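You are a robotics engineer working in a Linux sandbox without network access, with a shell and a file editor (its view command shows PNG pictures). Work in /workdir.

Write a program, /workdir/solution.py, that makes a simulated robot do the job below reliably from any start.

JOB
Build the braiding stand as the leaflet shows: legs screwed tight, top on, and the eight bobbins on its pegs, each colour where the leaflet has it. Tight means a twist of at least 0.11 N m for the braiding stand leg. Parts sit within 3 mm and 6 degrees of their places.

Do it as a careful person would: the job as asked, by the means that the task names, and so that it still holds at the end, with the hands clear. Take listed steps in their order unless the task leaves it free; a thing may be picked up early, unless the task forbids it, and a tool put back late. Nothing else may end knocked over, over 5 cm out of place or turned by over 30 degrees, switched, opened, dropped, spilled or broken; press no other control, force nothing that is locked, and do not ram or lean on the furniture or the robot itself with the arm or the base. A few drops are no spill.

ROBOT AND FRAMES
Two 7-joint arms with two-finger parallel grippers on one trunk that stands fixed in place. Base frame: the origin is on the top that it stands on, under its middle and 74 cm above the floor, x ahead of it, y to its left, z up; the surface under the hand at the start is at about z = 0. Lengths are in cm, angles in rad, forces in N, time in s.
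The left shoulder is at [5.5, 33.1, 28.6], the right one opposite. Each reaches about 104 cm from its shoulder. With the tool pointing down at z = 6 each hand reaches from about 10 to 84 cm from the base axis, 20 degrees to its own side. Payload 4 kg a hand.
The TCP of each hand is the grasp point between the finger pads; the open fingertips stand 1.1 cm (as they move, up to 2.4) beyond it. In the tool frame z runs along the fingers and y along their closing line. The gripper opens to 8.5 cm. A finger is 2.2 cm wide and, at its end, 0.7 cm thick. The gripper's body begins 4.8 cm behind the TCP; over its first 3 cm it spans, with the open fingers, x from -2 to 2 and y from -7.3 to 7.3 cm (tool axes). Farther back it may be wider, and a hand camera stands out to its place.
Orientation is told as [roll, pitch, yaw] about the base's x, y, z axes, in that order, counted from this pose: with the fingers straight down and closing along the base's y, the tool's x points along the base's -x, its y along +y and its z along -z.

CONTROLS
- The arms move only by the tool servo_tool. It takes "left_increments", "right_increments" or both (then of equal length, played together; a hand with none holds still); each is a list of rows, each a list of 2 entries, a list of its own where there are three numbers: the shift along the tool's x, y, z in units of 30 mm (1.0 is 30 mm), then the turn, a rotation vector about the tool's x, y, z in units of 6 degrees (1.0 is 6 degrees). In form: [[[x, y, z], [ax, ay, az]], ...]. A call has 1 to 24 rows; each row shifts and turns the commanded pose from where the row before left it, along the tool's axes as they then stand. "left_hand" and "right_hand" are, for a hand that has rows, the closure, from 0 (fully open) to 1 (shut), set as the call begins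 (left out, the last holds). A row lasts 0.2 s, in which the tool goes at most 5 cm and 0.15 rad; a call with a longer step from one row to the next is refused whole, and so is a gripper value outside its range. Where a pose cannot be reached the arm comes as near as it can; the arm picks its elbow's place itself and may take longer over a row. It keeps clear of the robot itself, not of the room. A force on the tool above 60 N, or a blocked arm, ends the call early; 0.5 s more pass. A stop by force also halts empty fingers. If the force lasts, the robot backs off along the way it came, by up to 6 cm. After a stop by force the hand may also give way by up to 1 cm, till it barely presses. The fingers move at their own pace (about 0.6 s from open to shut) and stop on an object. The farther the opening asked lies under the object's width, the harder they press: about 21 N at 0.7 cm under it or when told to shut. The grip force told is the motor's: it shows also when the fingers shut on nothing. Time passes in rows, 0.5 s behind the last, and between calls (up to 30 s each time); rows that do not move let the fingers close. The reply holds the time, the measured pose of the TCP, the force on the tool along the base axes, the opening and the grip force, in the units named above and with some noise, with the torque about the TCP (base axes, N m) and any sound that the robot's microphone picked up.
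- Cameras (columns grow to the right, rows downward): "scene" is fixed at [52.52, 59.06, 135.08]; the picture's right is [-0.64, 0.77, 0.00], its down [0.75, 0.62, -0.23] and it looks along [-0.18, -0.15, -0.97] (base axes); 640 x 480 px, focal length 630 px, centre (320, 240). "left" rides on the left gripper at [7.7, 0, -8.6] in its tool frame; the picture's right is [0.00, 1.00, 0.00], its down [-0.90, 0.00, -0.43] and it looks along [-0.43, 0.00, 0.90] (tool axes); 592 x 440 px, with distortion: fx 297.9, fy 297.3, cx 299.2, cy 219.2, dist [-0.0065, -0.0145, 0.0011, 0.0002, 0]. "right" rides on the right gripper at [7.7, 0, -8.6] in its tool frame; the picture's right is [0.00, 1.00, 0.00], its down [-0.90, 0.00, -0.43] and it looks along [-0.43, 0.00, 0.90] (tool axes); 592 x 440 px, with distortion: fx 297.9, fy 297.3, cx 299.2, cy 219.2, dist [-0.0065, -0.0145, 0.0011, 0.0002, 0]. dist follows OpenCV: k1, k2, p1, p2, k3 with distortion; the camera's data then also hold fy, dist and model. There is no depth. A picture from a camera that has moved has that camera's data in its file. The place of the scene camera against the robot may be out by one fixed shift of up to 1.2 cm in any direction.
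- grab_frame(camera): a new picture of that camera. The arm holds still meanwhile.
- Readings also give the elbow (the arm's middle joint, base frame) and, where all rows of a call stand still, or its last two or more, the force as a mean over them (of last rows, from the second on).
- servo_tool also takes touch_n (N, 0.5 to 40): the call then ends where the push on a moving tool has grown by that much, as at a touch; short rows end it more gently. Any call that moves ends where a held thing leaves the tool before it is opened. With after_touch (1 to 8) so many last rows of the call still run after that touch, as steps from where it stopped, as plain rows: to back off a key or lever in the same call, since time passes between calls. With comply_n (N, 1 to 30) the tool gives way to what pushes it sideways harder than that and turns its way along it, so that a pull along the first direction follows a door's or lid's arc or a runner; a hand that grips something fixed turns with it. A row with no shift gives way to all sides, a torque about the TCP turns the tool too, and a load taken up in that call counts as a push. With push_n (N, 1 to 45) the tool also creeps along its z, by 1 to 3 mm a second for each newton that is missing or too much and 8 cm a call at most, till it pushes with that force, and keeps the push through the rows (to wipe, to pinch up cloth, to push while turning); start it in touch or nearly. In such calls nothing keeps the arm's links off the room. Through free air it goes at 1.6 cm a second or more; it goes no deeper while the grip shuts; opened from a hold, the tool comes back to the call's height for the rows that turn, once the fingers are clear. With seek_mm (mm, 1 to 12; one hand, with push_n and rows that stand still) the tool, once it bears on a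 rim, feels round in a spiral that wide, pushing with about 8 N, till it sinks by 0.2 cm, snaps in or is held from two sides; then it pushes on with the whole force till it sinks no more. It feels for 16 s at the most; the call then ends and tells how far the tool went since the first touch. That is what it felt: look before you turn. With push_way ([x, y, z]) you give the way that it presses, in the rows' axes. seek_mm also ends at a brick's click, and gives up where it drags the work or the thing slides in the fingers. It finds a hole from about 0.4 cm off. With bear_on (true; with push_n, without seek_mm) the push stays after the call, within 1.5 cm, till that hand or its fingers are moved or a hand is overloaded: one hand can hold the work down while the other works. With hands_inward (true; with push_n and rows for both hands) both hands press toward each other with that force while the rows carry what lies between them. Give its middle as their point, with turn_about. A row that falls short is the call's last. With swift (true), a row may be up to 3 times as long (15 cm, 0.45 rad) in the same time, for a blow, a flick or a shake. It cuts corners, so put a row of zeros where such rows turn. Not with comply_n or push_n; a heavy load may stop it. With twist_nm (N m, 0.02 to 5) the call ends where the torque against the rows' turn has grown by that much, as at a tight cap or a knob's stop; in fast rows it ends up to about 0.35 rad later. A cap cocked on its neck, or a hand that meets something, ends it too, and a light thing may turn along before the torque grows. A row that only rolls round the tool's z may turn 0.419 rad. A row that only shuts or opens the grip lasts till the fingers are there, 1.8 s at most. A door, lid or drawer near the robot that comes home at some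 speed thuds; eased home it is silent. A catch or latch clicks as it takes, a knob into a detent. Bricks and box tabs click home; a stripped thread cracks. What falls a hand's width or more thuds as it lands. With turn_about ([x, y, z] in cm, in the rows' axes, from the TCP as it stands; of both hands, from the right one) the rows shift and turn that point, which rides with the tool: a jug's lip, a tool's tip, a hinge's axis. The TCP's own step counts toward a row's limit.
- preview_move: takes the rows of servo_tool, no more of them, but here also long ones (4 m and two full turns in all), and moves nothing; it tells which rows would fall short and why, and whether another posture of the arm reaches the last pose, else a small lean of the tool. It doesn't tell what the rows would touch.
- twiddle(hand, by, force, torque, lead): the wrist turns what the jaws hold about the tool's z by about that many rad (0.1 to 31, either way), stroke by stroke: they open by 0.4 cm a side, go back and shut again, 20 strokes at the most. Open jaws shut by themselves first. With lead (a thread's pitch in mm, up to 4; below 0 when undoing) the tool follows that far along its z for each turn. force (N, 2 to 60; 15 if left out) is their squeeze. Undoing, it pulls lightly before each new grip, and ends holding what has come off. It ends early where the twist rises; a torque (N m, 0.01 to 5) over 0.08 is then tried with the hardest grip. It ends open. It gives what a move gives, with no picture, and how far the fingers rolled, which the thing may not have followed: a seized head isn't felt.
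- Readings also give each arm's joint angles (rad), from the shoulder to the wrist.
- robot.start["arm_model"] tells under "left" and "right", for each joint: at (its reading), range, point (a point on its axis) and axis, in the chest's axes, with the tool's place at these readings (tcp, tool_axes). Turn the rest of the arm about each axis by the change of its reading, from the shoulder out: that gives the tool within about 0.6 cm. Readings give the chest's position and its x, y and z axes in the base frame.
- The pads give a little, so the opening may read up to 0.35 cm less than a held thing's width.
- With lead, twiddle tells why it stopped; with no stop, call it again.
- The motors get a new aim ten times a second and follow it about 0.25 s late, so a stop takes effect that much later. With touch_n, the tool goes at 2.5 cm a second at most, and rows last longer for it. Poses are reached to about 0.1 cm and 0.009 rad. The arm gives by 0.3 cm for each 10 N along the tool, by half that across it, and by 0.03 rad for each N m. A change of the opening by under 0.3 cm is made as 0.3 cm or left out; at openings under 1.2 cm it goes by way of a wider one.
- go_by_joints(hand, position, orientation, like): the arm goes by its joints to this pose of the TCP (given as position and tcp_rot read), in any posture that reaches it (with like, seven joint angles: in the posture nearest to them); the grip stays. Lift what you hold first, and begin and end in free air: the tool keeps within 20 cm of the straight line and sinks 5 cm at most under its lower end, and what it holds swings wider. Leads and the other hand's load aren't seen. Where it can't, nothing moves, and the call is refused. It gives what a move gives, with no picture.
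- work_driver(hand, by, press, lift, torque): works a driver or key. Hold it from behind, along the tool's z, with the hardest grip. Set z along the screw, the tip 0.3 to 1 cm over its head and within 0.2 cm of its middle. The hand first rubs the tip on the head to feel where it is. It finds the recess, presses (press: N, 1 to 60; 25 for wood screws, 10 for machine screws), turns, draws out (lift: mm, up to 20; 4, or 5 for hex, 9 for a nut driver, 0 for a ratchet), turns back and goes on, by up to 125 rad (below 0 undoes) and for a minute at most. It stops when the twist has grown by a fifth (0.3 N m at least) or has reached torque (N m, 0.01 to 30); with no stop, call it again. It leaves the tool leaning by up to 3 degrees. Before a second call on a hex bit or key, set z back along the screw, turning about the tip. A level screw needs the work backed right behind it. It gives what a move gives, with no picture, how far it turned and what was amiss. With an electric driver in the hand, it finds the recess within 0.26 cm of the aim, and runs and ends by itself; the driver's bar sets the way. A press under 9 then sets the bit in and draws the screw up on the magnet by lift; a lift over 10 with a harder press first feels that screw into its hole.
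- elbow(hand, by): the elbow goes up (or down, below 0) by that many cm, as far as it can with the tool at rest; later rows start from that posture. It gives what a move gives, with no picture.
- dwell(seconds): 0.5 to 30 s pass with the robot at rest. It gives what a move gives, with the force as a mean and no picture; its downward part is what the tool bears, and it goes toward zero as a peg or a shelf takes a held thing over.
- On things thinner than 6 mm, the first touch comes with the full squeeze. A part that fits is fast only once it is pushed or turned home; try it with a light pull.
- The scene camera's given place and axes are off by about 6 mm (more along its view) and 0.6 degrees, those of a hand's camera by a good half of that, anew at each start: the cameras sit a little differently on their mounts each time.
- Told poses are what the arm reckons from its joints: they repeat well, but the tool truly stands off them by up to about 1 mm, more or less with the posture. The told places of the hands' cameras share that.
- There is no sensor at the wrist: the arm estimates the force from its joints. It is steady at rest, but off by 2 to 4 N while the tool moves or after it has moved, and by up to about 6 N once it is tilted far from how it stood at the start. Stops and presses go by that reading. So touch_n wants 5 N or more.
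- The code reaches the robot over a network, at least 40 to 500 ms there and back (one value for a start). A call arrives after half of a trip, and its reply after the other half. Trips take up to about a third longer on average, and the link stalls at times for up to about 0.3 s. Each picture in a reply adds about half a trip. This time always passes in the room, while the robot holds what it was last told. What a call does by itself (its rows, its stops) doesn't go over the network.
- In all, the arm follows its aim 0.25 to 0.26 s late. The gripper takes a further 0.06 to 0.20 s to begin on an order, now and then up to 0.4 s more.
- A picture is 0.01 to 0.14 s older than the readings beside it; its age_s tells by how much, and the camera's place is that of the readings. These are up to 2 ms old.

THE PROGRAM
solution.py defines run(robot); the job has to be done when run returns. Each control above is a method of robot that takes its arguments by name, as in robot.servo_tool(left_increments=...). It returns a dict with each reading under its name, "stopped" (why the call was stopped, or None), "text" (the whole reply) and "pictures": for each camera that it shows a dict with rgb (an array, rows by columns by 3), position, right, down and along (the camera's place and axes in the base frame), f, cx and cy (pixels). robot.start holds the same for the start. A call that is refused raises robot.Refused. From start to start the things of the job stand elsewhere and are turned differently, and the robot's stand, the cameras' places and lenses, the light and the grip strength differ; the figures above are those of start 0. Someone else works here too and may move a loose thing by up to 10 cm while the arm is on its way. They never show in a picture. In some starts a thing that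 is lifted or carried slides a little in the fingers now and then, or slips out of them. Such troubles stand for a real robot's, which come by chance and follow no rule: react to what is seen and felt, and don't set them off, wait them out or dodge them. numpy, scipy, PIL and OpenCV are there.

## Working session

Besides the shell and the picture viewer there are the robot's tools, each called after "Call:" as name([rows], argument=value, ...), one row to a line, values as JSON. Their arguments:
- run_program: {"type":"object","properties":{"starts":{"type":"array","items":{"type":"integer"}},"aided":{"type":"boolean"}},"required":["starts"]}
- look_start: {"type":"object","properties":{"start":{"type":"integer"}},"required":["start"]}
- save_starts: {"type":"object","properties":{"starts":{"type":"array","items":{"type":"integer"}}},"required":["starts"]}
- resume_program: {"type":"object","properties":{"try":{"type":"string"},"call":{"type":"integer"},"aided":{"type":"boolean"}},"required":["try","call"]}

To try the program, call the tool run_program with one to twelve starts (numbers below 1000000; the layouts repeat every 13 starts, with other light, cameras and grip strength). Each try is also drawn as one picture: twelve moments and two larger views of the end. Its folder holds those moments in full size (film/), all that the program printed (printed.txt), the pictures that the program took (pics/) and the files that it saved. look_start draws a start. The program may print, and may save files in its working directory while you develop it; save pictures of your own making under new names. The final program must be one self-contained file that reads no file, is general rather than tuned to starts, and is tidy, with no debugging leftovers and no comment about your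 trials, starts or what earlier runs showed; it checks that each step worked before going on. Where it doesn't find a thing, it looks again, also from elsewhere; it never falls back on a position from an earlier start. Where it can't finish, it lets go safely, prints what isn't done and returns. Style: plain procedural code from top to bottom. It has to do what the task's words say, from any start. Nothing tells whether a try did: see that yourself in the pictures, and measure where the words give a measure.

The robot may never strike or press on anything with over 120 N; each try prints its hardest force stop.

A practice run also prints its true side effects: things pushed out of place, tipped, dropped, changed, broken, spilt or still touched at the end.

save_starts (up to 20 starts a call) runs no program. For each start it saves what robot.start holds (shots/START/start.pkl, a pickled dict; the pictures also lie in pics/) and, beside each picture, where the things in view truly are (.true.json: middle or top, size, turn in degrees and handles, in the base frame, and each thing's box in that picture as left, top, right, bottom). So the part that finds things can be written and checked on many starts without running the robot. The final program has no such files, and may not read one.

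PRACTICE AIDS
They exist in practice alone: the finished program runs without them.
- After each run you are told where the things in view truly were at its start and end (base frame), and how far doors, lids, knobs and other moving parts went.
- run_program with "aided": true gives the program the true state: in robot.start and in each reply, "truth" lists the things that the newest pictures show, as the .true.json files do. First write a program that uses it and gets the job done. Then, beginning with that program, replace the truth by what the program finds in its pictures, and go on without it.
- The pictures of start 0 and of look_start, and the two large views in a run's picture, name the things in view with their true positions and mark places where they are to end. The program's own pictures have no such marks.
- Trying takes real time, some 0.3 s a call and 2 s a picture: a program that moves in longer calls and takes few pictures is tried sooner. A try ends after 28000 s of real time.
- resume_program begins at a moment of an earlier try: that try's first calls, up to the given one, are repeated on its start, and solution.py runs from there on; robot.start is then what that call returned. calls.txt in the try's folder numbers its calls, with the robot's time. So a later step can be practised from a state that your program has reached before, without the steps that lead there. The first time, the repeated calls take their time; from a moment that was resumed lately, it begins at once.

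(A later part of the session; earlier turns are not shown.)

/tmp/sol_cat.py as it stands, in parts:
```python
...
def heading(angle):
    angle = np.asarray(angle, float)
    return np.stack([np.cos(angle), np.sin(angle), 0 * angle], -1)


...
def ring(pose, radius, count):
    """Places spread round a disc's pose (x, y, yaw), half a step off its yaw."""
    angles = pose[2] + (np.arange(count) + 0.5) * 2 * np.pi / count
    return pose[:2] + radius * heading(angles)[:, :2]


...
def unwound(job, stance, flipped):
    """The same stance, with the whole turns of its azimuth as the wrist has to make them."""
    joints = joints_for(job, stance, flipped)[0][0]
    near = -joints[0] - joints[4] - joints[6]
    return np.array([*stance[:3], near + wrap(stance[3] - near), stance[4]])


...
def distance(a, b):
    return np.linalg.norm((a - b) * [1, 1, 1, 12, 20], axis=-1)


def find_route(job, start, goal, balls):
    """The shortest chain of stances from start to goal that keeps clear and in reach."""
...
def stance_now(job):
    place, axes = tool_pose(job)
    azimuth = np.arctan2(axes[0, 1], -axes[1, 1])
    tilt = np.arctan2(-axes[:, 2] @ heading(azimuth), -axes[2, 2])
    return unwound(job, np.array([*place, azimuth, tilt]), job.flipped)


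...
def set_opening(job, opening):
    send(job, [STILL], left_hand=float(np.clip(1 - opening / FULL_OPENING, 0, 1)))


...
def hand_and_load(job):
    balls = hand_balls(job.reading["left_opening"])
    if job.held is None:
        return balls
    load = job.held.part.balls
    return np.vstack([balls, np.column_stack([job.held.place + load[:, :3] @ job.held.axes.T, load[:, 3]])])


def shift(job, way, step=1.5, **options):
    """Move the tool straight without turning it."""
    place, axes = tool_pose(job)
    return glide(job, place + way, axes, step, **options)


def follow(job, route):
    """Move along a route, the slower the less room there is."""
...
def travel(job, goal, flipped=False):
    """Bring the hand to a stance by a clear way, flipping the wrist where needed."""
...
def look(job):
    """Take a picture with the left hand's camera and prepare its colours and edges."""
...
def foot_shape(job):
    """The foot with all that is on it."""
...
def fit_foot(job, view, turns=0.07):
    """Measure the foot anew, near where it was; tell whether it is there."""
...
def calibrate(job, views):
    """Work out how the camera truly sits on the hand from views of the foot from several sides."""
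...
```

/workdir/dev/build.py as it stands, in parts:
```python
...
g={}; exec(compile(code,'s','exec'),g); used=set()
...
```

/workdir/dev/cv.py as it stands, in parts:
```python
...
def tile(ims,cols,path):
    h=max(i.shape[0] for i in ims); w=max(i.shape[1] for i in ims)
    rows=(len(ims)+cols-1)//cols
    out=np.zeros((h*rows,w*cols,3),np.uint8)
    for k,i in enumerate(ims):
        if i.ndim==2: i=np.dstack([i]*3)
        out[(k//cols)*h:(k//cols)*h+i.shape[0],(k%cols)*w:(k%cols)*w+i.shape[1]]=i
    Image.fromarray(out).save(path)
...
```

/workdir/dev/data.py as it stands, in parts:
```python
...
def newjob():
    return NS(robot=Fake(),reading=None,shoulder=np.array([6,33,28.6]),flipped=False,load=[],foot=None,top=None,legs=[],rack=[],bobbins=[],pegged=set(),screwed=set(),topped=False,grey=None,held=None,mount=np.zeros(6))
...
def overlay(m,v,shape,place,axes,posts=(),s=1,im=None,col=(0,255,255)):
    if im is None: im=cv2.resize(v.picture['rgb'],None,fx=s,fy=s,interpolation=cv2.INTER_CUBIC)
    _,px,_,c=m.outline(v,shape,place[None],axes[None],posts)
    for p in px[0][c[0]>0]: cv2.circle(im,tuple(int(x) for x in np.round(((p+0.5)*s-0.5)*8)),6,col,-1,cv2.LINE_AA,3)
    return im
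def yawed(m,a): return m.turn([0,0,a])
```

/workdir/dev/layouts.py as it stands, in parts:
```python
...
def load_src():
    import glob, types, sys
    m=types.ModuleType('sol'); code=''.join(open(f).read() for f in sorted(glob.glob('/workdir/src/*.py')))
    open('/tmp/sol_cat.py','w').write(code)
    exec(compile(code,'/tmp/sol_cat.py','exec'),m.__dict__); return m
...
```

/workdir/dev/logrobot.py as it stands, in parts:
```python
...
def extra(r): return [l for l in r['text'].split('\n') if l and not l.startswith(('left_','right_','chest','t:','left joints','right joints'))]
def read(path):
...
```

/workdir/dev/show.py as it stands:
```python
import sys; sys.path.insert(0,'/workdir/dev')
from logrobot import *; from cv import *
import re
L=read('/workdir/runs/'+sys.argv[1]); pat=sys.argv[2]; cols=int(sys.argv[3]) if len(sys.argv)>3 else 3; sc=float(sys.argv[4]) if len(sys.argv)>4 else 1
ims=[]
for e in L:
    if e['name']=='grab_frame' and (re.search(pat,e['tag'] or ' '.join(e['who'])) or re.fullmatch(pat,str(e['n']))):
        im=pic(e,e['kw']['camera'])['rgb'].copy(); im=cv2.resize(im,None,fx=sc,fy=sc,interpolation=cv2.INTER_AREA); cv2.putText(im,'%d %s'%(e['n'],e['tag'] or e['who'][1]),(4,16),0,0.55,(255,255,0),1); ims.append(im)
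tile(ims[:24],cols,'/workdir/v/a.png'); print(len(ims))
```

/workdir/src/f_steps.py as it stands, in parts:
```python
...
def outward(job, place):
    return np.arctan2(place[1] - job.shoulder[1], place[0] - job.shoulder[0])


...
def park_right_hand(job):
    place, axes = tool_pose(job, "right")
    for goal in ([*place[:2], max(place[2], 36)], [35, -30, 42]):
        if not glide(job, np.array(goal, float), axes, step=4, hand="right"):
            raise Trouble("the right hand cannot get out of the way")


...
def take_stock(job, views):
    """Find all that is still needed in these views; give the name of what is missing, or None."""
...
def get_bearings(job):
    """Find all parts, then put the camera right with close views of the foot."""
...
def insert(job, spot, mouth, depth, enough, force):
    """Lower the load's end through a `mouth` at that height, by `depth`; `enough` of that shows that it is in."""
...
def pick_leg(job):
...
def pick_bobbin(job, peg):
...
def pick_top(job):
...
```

Call:
resume_program(try="runs/016_start411", call=99, aided=true)

```text
start 411: the program ran to its end; ended at 434 s after 1 calls; force stops 0; side effects: braid leg is still touched; picture: runs/017_start411/film.png
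truly, at the start (base frame, cm): braiding stand foot middle [24.5, 38.0, 2.3], turned 90.0 degrees; braiding stand top middle [32.4, 11.3, 0.8], turned 104.0 degrees; braiding bobbin middle [16.8, 64.6, 2.1], turned 82.0 degrees; braiding bobbin middle [28.9, 56.3, 2.1], turned 122.0 degrees; braiding bobbin middle [23.3, 63.7, 2.1], turned 162.0 degrees; braiding bobbin middle [9.3, 59.0, 2.1], turned -158.0 degrees; braiding bobbin middle [29.8, 62.8, 2.1], turned -118.0 degrees; braiding bobbin middle [10.2, 65.6, 2.1], turned -78.0 degrees; braiding bobbin middle [15.8, 58.1, 2.1], turned -38.0 degrees; braiding bobbin middle [22.4, 57.2, 2.1], turned 2.0 degrees; braiding stand leg middle [13.7, 13.8, 11.1], turned 89.0 degrees; braiding stand leg middle [7.3, 14.0, 11.1], turned 88.0 degrees; braiding stand leg middle [13.8, 20.2, 11.1], turned 88.0 degrees; braiding stand leg middle [7.4, 20.4, 11.1], turned 88.0 degrees; bobbin tray middle [19.6, 60.9, 0.7], turned 82.0 degrees; stand leg rack middle [10.6, 17.1, 2.2], turned 88.0 degrees
truly, at the end (base frame, cm): braiding stand foot middle [27.1, 39.7, 2.3], turned 89.0 degrees; braiding stand top middle [32.4, 11.3, 0.8], turned 104.0 degrees; braiding bobbin middle [16.8, 64.6, 2.1], turned 82.0 degrees; braiding bobbin middle [28.9, 56.3, 2.1], turned 122.0 degrees; braiding bobbin middle [23.3, 63.7, 2.1], turned 162.0 degrees; braiding bobbin middle [9.3, 59.0, 2.1], turned -158.0 degrees; braiding bobbin middle [29.8, 62.8, 2.1], turned -118.0 degrees; braiding bobbin middle [10.2, 65.6, 2.1], turned -78.0 degrees; braiding bobbin middle [15.8, 58.1, 2.1], turned -38.0 degrees; braiding bobbin middle [22.4, 57.2, 2.1], turned 2.0 degrees; braiding stand leg middle [23.5, 43.4, 11.4], turned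 -148.0 degrees; braiding stand leg middle [30.9, 43.3, 11.4], turned -142.0 degrees; braiding stand leg middle [23.3, 36.1, 11.5], turned -99.0 degrees; braiding stand leg middle [7.4, 20.4, 11.1], turned 88.0 degrees; stand leg rack middle [10.6, 17.1, 2.2], turned 88.0 degrees; bobbin tray middle [19.6, 60.9, 0.7], turned 82.0 degrees
t: 431.1
left_position: [23.23, 36.19, 18.72]
left_tcp_rot: [0.005, 0.004, -0.698]
left_contact_force: [0.0, -0.9, 2.1]
left_mean force: [0.07, -0.96, 2.17]
left_torque: [0.12, 0.03, 0.09]
left_opening: 2.16
left_gripper_force: 45.3
left_joint angles: [1.435, -0.602, 1.025, 2.456, 0.578, 1.107, 3.054]
left_elbow: [3.6, 56.29, 63.61]
right_position: [35.09, -29.91, 42.01]
right_tcp_rot: [0.0, 0.0, 0.0]
right_contact_force: [-0.6, 0.0, 0.3]
right_mean force: [-0.54, 0.14, 0.23]
right_torque: [-0.18, -0.04, 0.03]
right_opening: 8.52
right_gripper_force: 0.1
right_joint angles: [0.342, -0.058, 0.223, 1.55, 0.012, 1.648, 3.023]
right_elbow: [4.11, -34.31, 70.6]
chest position: [0.03, -0.0, 28.59]
chest axes: [[1.0, 0.0, 0.0], [0.0, 1.0, 0.0], [0.0, 0.0, 1.0]]
fingers rolled: 0.0
strokes: 0
stopped: the wrist has no room to roll
t: 433.5
left_position: [23.23, 36.19, 18.72]
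left_tcp_rot: [0.003, 0.004, -0.698]
left_contact_force: [0.0, -1.0, 2.2]
left_mean force: [0.09, -0.97, 2.17]
left_torque: [0.11, 0.05, 0.1]
left_opening: 2.16
left_gripper_force: 45.3
left_joint angles: [1.435, -0.602, 1.025, 2.456, 0.578, 1.107, 3.054]
left_elbow: [3.6, 56.29, 63.61]
right_position: [35.09, -29.91, 42.01]
right_tcp_rot: [0.0, 0.0, 0.0]
right_contact_force: [-0.6, 0.1, 0.1]
right_mean force: [-0.54, 0.13, 0.21]
right_torque: [-0.2, -0.04, 0.03]
right_opening: 8.52
right_gripper_force: 0.0
right_joint angles: [0.342, -0.058, 0.223, 1.55, 0.012, 1.648, 3.023]
right_elbow: [4.11, -34.31, 70.6]
chest position: [0.03, -0.0, 28.59]
chest axes: [[1.0, 0.0, 0.0], [0.0, 1.0, 0.0], [0.0, 0.0, 1.0]]
fingers rolled: 0.0
strokes: 0
stopped: the wrist has no room to roll
```

```bash
cd /workdir; cat > solution.py <<'E'
def run(robot):
    open('/workdir/dev/README_needed','r')
    r=robot.start
    print({k:r[k] for k in r if k.startswith('left_')}, r['text'].split('\n')[-3:], r['stopped'])
E
python - <<'E'
import sys,glob; sys.path.insert(0,'/workdir/dev')
from logrobot import *
for run in ['015_start300','015_start310']+['014_start%d'%s for s in (300,303,304)]:
    L=read('runs/'+run); print(run)
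    for i,e in enumerate(L):
        if e['name']=='twiddle':
            p=L[i-1]['reading']; r=e['reply']
            if L[i-1]['name']!='twiddle': print('  before',p['left_position'],p['left_tcp_rot'],p['left_joint angles'])
            print('     ',r['t'],r['left_position'],r['left_tcp_rot'],r['left_joint angles'],r['left_opening'],[x[:50] for x in extra(r)])
E
```

```text
015_start300
  before [23.85, 43.21, 19.09] [-0.004, 0.002, -2.623] [0.454, -0.164, 0.869, 2.382, 0.169, 0.871, -0.218]
      158.6 [23.78, 43.26, 18.78] [0.005, -0.001, -0.716] [1.531, -1.028, 0.967, 2.393, 0.789, 1.522, 2.922] 3.23 ['fingers rolled: 16.93', 'strokes: 6']
      181.5 [23.75, 43.29, 18.74] [-0.004, 0.0, 2.646] [0.621, -0.199, 1.012, 2.395, 0.225, 0.864, 0.731] 3.23 ['fingers rolled: 0.733', 'strokes: 2', 'stopped: the twist at the wrist rose to the torque']
  before [31.1, 43.29, 19.12] [0.002, -0.002, -2.753] [0.374, 0.084, 0.833, 2.22, -0.082, 0.869, 0.122]
      279.1 [31.12, 43.3, 18.81] [0.002, 0.007, 0.909] [-0.227, 0.086, 0.183, 2.208, -0.024, 0.859, 2.658] 3.23 ['fingers rolled: 15.184', 'strokes: 6']
      304.6 [31.06, 43.31, 18.68] [0.005, 0.003, 2.593] [-0.166, 0.082, 0.253, 2.217, -0.035, 0.848, 0.99] 3.23 ['fingers rolled: 2.496', 'strokes: 3', 'stopped: the twist at the wrist rose to the torque']
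  before [23.66, 36.04, 19.15] [0.0, -0.001, -2.967] [0.34, -0.178, 0.44, 2.424, 0.098, 0.881, -0.145]
      403.0 [23.53, 36.05, 18.8] [0.003, 0.007, -0.691] [1.44, -0.588, 1.04, 2.447, 0.572, 1.1, 3.063] 3.23 ['fingers rolled: 16.581', 'strokes: 6']
      428.6 [23.56, 36.06, 18.7] [0.004, -0.009, 1.435] [0.677, -0.216, 0.703, 2.443, 0.194, 0.878, 1.595] 3.23 ['fingers rolled: 1.658', 'strokes: 3', 'stopped: the twist at the wrist rose to the torque']
  before [30.8, 35.87, 19.06] [0.0, -0.004, -3.025] [0.511, 0.019, 0.651, 2.271, -0.017, 0.859, 0.035]
      527.3 [30.88, 35.78, 18.69] [0.0, 0.009, 0.639] [0.023, 0.04, 0.15, 2.262, -0.014, 0.848, 2.639] 3.23 ['fingers rolled: 15.184', 'strokes: 6']
      552.5 [30.9, 35.82, 18.6] [0.002, 0.002, 2.292] [0.028, 0.038, 0.155, 2.269, -0.01, 0.836, 0.983] 3.23 ['fingers rolled: 2.496', 'strokes: 3', 'stopped: the twist at the wrist rose to the torque']
015_start310
  before [27.09, 30.53, 19.09] [0.0, 0.004, 3.021] [0.716, -0.094, 0.565, 2.361, 0.066, 0.857, -0.075]
      165.6 [27.06, 30.74, 18.72] [0.007, -0.002, 0.269] [0.408, -0.065, 0.281, 2.36, 0.033, 0.843, 2.723] 3.24 ['fingers rolled: 15.341', 'strokes: 6']
      191.3 [27.05, 30.78, 18.68] [-0.003, -0.011, 2.021] [0.25, -0.056, 0.127, 2.358, 0.024, 0.841, 0.981] 3.24 ['fingers rolled: 2.077', 'strokes: 3', 'stopped: the twist at the wrist rose to the torque']
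  before [34.4, 30.55, 19.14] [-0.004, -0.002, 3.061] [0.476, 0.105, 0.429, 2.176, -0.054, 0.871, 0.068]
      293.5 [34.41, 30.58, 18.84] [0.004, -0.01, 0.438] [-0.065, 0.115, -0.169, 2.173, 0.037, 0.848, 2.576] 3.24 ['fingers rolled: 15.184', 'strokes: 6']
      319.5 [34.42, 30.56, 18.76] [-0.007, 0.0, 1.99] [0.037, 0.112, -0.052, 2.176, 0.012, 0.846, 1.054] 3.24 ['fingers rolled: 2.182', 'strokes: 3', 'stopped: the twist at the wrist rose to the torque']
  before [26.84, 23.38, 19.07] [0.002, 0.0, 2.711] [0.796, -0.031, 0.365, 2.314, 0.012, 0.855, -0.007]
      420.5 [26.86, 23.34, 18.75] [0.007, 0.0, 0.093] [0.396, -0.007, -0.038, 2.307, 0.009, 0.845, 2.608] 3.24 ['fingers rolled: 15.184', 'strokes: 6']
      446.7 [26.86, 23.36, 18.67] [0.002, -0.007, 1.571] [0.335, -0.003, -0.099, 2.307, 0.007, 0.843, 1.129] 3.24 ['fingers rolled: 2.496', 'strokes: 3', 'stopped: the twist at the wrist rose to the torque']
  before [34.22, 23.16, 19.1] [0.002, 0.002, 2.798] [0.63, 0.134, 0.337, 2.142, -0.059, 0.873, 0.087]
      549.0 [34.22, 23.09, 18.85] [0.005, 0.002, 0.185] [-0.052, 0.175, -0.445, 2.119, 0.103, 0.873, 2.503] 3.24 ['fingers rolled: 15.184', 'strokes: 6']
      577.4 [34.23, 23.1, 18.8] [0.003, -0.009, 1.672] [-0.438, 0.264, -0.93, 2.107, 0.278, 0.902, 0.819] 3.24 ['fingers rolled: 2.269', 'strokes: 4', 'stopped: the twist at the wrist rose to the torque']
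014_start300
014_start303
014_start304
```

Call:
resume_program(try="runs/016_start411", call=98, aided=true)

```text
start 411: the program ran to its end; ended at 429 s after 0 calls; force stops 0; side effects: none; picture: runs/018_start411/film.png
truly, at the start (base frame, cm): braiding stand foot middle [24.5, 38.0, 2.3], turned 90.0 degrees; braiding stand top middle [32.4, 11.3, 0.8], turned 104.0 degrees; braiding bobbin middle [16.8, 64.6, 2.1], turned 82.0 degrees; braiding bobbin middle [28.9, 56.3, 2.1], turned 122.0 degrees; braiding bobbin middle [23.3, 63.7, 2.1], turned 162.0 degrees; braiding bobbin middle [9.3, 59.0, 2.1], turned -158.0 degrees; braiding bobbin middle [29.8, 62.8, 2.1], turned -118.0 degrees; braiding bobbin middle [10.2, 65.6, 2.1], turned -78.0 degrees; braiding bobbin middle [15.8, 58.1, 2.1], turned -38.0 degrees; braiding bobbin middle [22.4, 57.2, 2.1], turned 2.0 degrees; braiding stand leg middle [13.7, 13.8, 11.1], turned 89.0 degrees; braiding stand leg middle [7.3, 14.0, 11.1], turned 88.0 degrees; braiding stand leg middle [13.8, 20.2, 11.1], turned 88.0 degrees; braiding stand leg middle [7.4, 20.4, 11.1], turned 88.0 degrees; bobbin tray middle [19.6, 60.9, 0.7], turned 82.0 degrees; stand leg rack middle [10.6, 17.1, 2.2], turned 88.0 degrees
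truly, at the end (base frame, cm): braiding stand foot middle [27.1, 39.7, 2.3], turned 89.0 degrees; braiding stand top middle [32.4, 11.3, 0.8], turned 104.0 degrees; braiding bobbin middle [16.8, 64.6, 2.1], turned 82.0 degrees; braiding bobbin middle [28.9, 56.3, 2.1], turned 122.0 degrees; braiding bobbin middle [23.3, 63.7, 2.1], turned 162.0 degrees; braiding bobbin middle [9.3, 59.0, 2.1], turned -158.0 degrees; braiding bobbin middle [29.8, 62.8, 2.1], turned -118.0 degrees; braiding bobbin middle [10.2, 65.6, 2.1], turned -78.0 degrees; braiding bobbin middle [15.8, 58.1, 2.1], turned -38.0 degrees; braiding bobbin middle [22.4, 57.2, 2.1], turned 2.0 degrees; braiding stand leg middle [23.5, 43.4, 11.4], turned -148.0 degrees; braiding stand leg middle [30.9, 43.3, 11.4], turned -142.0 degrees; braiding stand leg middle [23.3, 36.1, 11.5], turned -99.0 degrees; braiding stand leg middle [7.4, 20.4, 11.1], turned 88.0 degrees; stand leg rack middle [10.6, 17.1, 2.2], turned 88.0 degrees; bobbin tray middle [19.6, 60.9, 0.7], turned 82.0 degrees
{'left_position': [23.23, 36.19, 18.72], 'left_tcp_rot': [0.005, 0.004, -0.696], 'left_contact_force': [0.0, -1.0, 2.0], 'left_mean force': [0.02, -0.77, 0.74], 'left_torque': [0.17, 0.01, 0.12], 'left_opening': 3.24, 'left_gripper_force': 0.1, 'left_joint angles': [1.435, -0.602, 1.025, 2.456, 0.578, 1.107, 3.054], 'left_elbow': [3.6, 56.29, 63.61]} ['chest axes: [[1.0, 0.0, 0.0], [0.0, 1.0, 0.0], [0.0, 0.0, 1.0]]', 'fingers rolled: 16.581', 'strokes: 6'] None
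```

```bash
cd /workdir; cp dev/final_v1.py solution.py; python - <<'E'
import sys,glob; sys.path.insert(0,'/workdir/dev')
from logrobot import *
for run in ['013_start%d'%s for s in range(200,212)]+['015_start300']:
    L=read('runs/'+run)
    for i,e in enumerate(L):
        r=e['reply']
        if r.get('stopped') and 'left the tool' in r['stopped'] or (i>1 and 't' in r and e['name']=='servo_tool' and 'left_hand' not in e['kw'] and L[i-1]['reading']['left_gripper_force']>10 and r['left_gripper_force']<5):
            p=L[i-1]['reading']; print(run,e['n'],e['who'][1:4],len(e['kw'].get('left_increments',[])),p['left_position'],'->',r['left_position'],p['left_opening'],r['left_opening'],str(r['stopped'])[:60],[x for x in extra(r) if 'stopped' not in x])
E
python dev/show.py 013_start211 trouble 3 1
```

```text
013_start205 264 ['glide', 'do_bobbin', 'run'] 4 [14.24, 59.96, 3.65] -> [14.26, 59.83, 8.65] 3.6 2.64 None []
013_start205 266 ['follow', 'leg_to', 'travel'] 24 [14.26, 59.83, 8.65] -> [14.28, 59.71, 8.69] 2.64 0.0 stopped in row 1 (left hand): the held thing left the tool;  []
013_start209 130 ['glide', 'do_bobbin', 'run'] 4 [32.87, 65.3, 3.39] -> [32.82, 65.37, 8.1] 3.6 0.0 stopped in row 4 (left hand): the held thing left the tool;  []
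013_start210 283 ['follow', 'leg_to', 'travel'] 20 [34.64, 5.25, 6.24] -> [36.4, 19.14, 26.57] 5.96 0.0 stopped in row 11 (left hand): the held thing left the tool; []
013_start211 258 ['glide', 'do_bobbin', 'run'] 4 [17.54, 63.58, 3.61] -> [17.57, 63.63, 8.64] 3.6 1.16 stopped in row 4 (left hand): the held thing left the tool;  []
015_start300 279 ['glide', 'shift', 'grip'] 4 [20.67, 64.66, 3.52] -> [20.7, 64.63, 8.46] 3.59 2.56 stopped in row 4 (left hand): the held thing left the tool;  []
2
```

View /workdir/v/a.png

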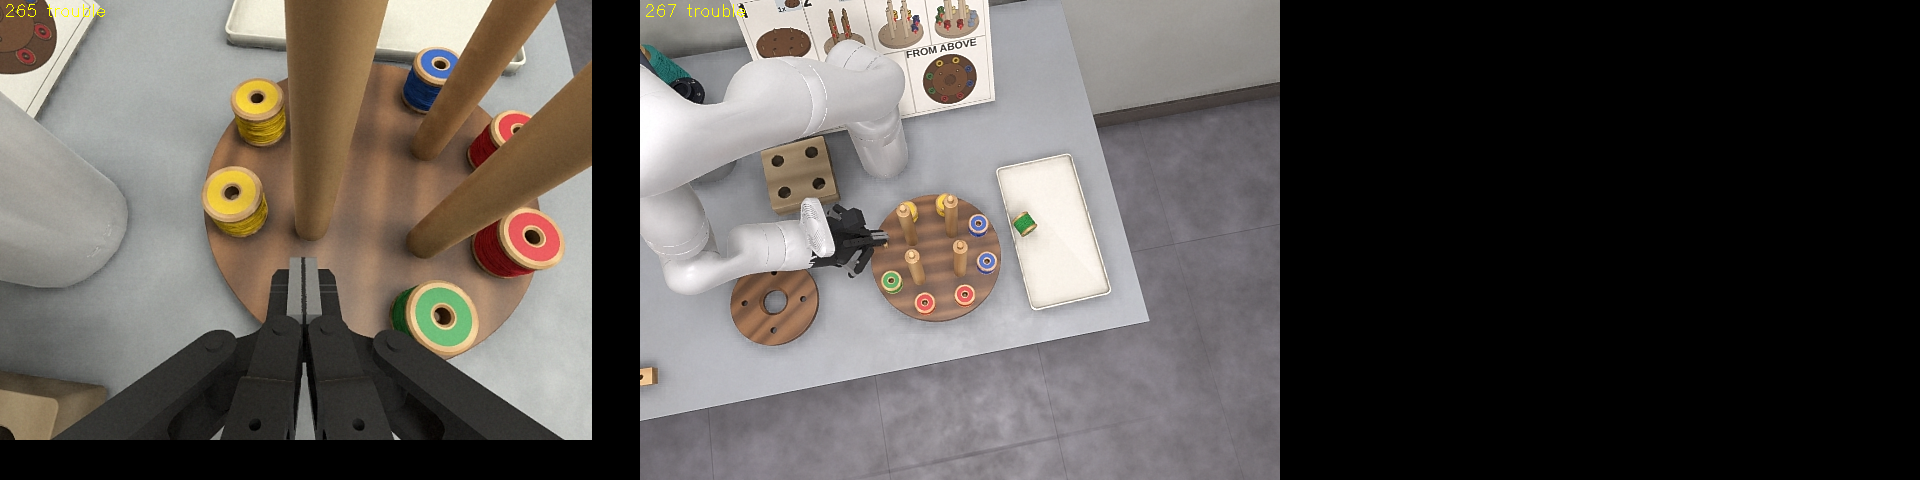

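```bash
cd /workdir; cat dev/layouts.py | head -30; cat > dev/frompics.py <<'E'
import sys,json,glob; sys.path.insert(0,'/workdir/dev')
from data import *
from scipy.spatial.transform import Rotation
CAM=np.array([[0,1,0],[-0.902,0,-0.431],[-0.431,0,0.902]]).T
class P:
    def grab_frame(s,camera): return {'pictures':{camera:s.p}}
def pview(m,job,run,n,opening=8.5):
    f='/workdir/runs/%s/pics/%03d_left'%(run,n); p=json.load(open(f+'.json')); p['rgb']=np.array(Image.open(f+'.png').convert('RGB'))
    for k in ('position','right','down','along','dist'): p[k]=np.array(p[k],float)
    ax=np.array([p['right'],p['down'],p['along']]).T@CAM.T; ax=Rotation.from_matrix(ax).as_matrix()
    job.robot=P(); job.robot.p=p
    job.reading={'left_position':p['position']-ax@[7.7,0,-8.6],'left_tcp_rot':Rotation.from_matrix(ax@m.DOWN_POSE).as_euler('xyz'),'left_opening':opening}
    return m.look(job)
E
cat > dev/t409.py <<'E'
from frompics import *
m=load_src(); job=newjob(); run='016_start409'
views=[pview(m,job,run,n) for n in (6,8,10,13)]
m.take_stock(job,views); views+=[pview(m,job,run,n) for n in (16,18,21)]; m.calibrate(job,views)
job.foot=np.array([29.1,40.5,np.radians(-4)]); job.screwed={0,1,2,3}; job.pegged={4,3,2}; job.legs=[]; job.bobbins=[]
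ims=[]
for n in (233,236,240,243):
    v=pview(m,job,run,n,3.6); ok=m.fit_foot(job,v); print(n,ok,job.foot)
    ims.append(overlay(m,v,m.foot_shape(job),np.array([*job.foot[:2],0]),yawed(m,job.foot[2]),s=1.5))
tile(ims,2,'/workdir/v/a.png')
E
cd dev; python t409.py | cut -c1-150
```

```text
import json, pickle, numpy as np
from types import SimpleNamespace as NS
def load_src():
    import glob, types, sys
    m=types.ModuleType('sol'); code=''.join(open(f).read() for f in sorted(glob.glob('/workdir/src/*.py')))
    open('/tmp/sol_cat.py','w').write(code)
    exec(compile(code,'/tmp/sol_cat.py','exec'),m.__dict__); return m
def rot(a): a=np.radians(a); return np.array([[np.cos(a),-np.sin(a)],[np.sin(a),np.cos(a)]])
def layout(s):
    th={}
    for c in ['scene','left','right']:
        for t in json.load(open(f'/workdir/shots/{s%13}/pics/000_{c}.true.json'))['things']: th[(t['name'],tuple(t['centre']))]=t
    g=lambda n:[t for t in th.values() if t['name']==n]
    f=g('braiding stand foot')[0]; tp=g('braiding stand top')[0]; tr=g('bobbin tray')[0]
    legs=[np.array(t['centre'][:2]) for t in g('braiding stand leg')]
    if len(legs)<4:
        r=g('stand leg rack')[0]; legs=[np.array(r['centre'][:2])+rot(r['yaw'])@[a,b] for a in(-3.2,3.2) for b in(-3.2,3.2)]
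    cols=[('yellow',-9.9,-3.3),('red',-3.3,-3.3),('red',3.3,-3.3),('blue',9.9,-3.3),('green',-9.9,3.3),('blue',-3.3,3.3),('yellow',3.3,3.3),('green',9.9,3.3)]
    bob=[NS(colour=c,at=np.array([*(np.array(tr['centre'][:2])+rot(tr['yaw']-90)@[a,b]),3.8])) for c,a,b in cols]
    return NS(shoulder=np.array([6,33,28.6]),foot=np.array([*f['centre'][:2],np.radians(f['yaw']-90)]),top=np.array([*tp['centre'][:2],np.radians(tp['yaw']-90)]),
              legs=legs,rack=list(legs),bobbins=bob,pegged=set(),screwed=set(),topped=False)
disc 0.75 306
calibrate 0.71 [ 0.076 -0.17  -0.492  0.005  0.002 -0.005]
disc 0.78 596
leg 0 0.6 312 [ 9.84 19.87 19.9 ] [np.float64(0.16), np.float64(0.26), np.float64(0.3), np.float64(0.47), np.float64(0.54), np.float64(0.55), np.float
leg 0 0.63 163 [ 8.25 13.66 19.9 ] [np.float64(0.26), np.float64(0.3), np.float64(0.47), np.float64(0.54), np.float64(0.63)]
leg 0 0.54 259 [16.07 18.25 19.9 ] [np.float64(0.26), np.float64(0.3), np.float64(0.47), np.float64(0.54)]
leg 0 0.49 237 [14.42 12.02 19.9 ] [np.float64(0.26), np.float64(0.49)]
bobbin 0.54 233 1.0 [10.56 57.65  0.41]
bobbin 0.55 239 1.0 [23.1  65.6   0.43]
bobbin 0.7 273 1.0 [30.38 59.68  0.44]
bobbin 0.69 249 1.0 [16.49 64.92  0.43]
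bobbin 0.67 258 1.0 [23.79 58.99  0.47]
bobbin 0.64 247 1.0 [17.19 58.31  0.46]
bobbin 0.7 244 1.0 [ 9.91 64.24  0.42]
bobbin 0.73 277 1.0 [29.71 66.28  0.41]
stock [27.17 38.57  0.05] [31.86881729 13.73184212  0.34131588] [[9.8, 19.9], [8.2, 13.7], [16.1, 18.2], [14.4, 12.0]] [('yellow', [10.6, 57.6, 3.8]),
calibrate 0.68 [ 0.103 -0.095 -0.317  0.006  0.002 -0.001]
disc 0.39 547
233 False [29.1        40.5        -0.06981317]
disc 0.43 575
236 True [28.9258072  40.58401156 -0.06710762]
disc 0.37 562
240 False [28.9258072  40.58401156 -0.06710762]
disc 0.44 579
243 True [28.93996358 40.57396457 -0.06681944]
```

View /workdir/v/a.png

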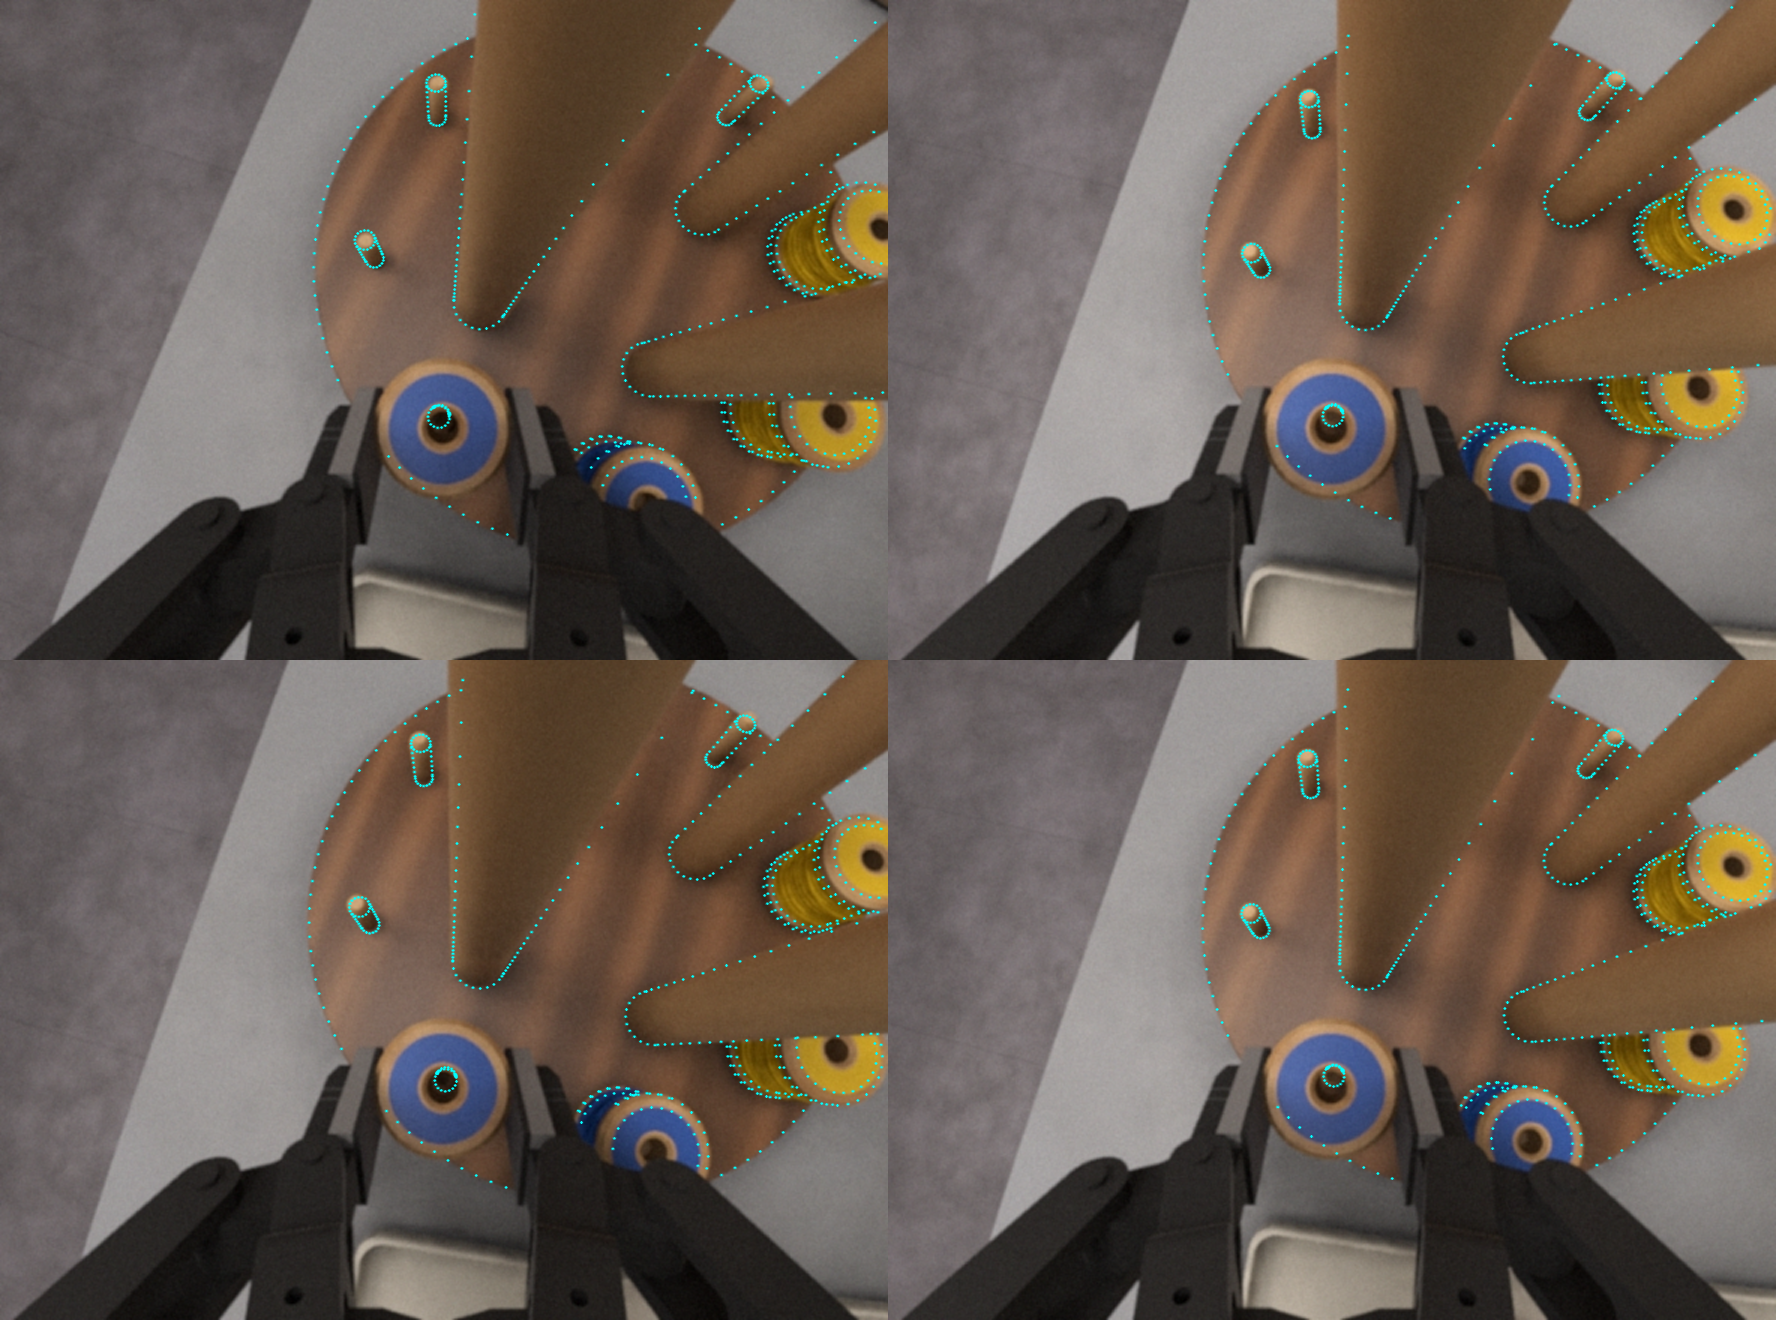

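```bash
cd /workdir; cat > dev/inject.py <<'E'
import numpy as np
from types import SimpleNamespace as NS
def install(g,R,args):
    G=NS(**g); mode=args[0]
    rng=np.random.default_rng(int(abs(R.start['pictures']['left']['rgb'][::7,::7].astype(int).sum()))%100000)
    if mode=='gen':
        def gen(robot):
            fj,sj=robot.start["arm_model"]["left"]["point"][:2]
            job=NS(robot=robot,reading=robot.start,shoulder=np.add(robot.start["chest position"],[*fj[:2],sj[2]]),flipped=False,held=None,grey=None,mount=np.zeros(6),plan=['red','blue','blue','yellow','yellow','green','green','red'],
                   foot=None,top=None,legs=[],rack=[],bobbins=[],screwed=set(),pegged=set(),topped=False)
            G.park_right_hand(job); R.tag='first'; G.get_bearings(job); R.tag='x'
            for peg in rng.permutation([0,1,3,5])[:3]:
                try:
                    G.pick_bobbin(job,peg); s=G.stance_now(job); to=np.array([*job.foot[:2],0])+G.heading(1.2)*8-[*s[:2],0]
                    s[:3]+=to*rng.choice([0,0.1,rng.uniform(0.2,1)]); s[2]+=1.5; s[4]+=rng.uniform(0.7,1.2)
                    G.travel(job,s,True); job.held=None; G.set_opening(job,6); G.shift(job,3*G.UP)
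                except G.Trouble as t: print('T',t); job.held=None; G.set_opening(job,6); G.shift(job,3*G.UP)
            try:
                top=job.top.copy(); G.pick_top(job); G.shift(job,rng.uniform(2,12)*G.UP)
                tgt=job.foot[:2] if rng.random()<0.7 else np.mean(job.rack,0); d=tgt-top[:2]; n=np.linalg.norm(d)
                G.shift(job,np.array([*(d/n*(n-rng.uniform(14,18) if tgt is not None and n>23 else 3)),0])); job.held=None; G.set_opening(job,7.5); G.shift(job,8*G.UP)
            except G.Trouble as t: print('T',t); job.held=None; G.set_opening(job,7.5); G.shift(job,3*G.UP)
            try:
                G.pick_leg(job); s=G.stance_now(job); place=G.ring(job.foot,5.2,4)[1]
                goal=np.array([*place,25.5,G.outward(job,place)+0.5,s[4]])
                route=G.find_route(job,s,G.unwound(job,goal,False),G.hand_and_load(job))
                pts=np.vstack([np.linspace(a,b,int(G.distance(a,b))+2)[1:] for a,b in zip(route,route[1:])]); pts=pts[:int(rng.uniform(0.08,0.7)*len(pts))+1]
                G.follow(job,[s,*pts[::-3][::-1]]); job.held=None; G.set_opening(job,6); G.shift(job,6*G.UP)
            except G.Trouble as t: print('T',t); job.held=None; G.set_opening(job,6); G.shift(job,3*G.UP)
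            G.set_opening(job,8.5); R.tag='after'
            for degrees,reach,height in G.LOOKOUTS:
                b=np.radians(degrees); G.travel(job,np.array([*(job.shoulder+reach*G.heading(b))[:2],height,b,0])); G.look(job)
            robot.grab_frame(camera='scene')
        g['_run']=gen
E
python dev/build.py dev gen
```

```text
1128 lines
unused: ['_run']
twice: set()
```

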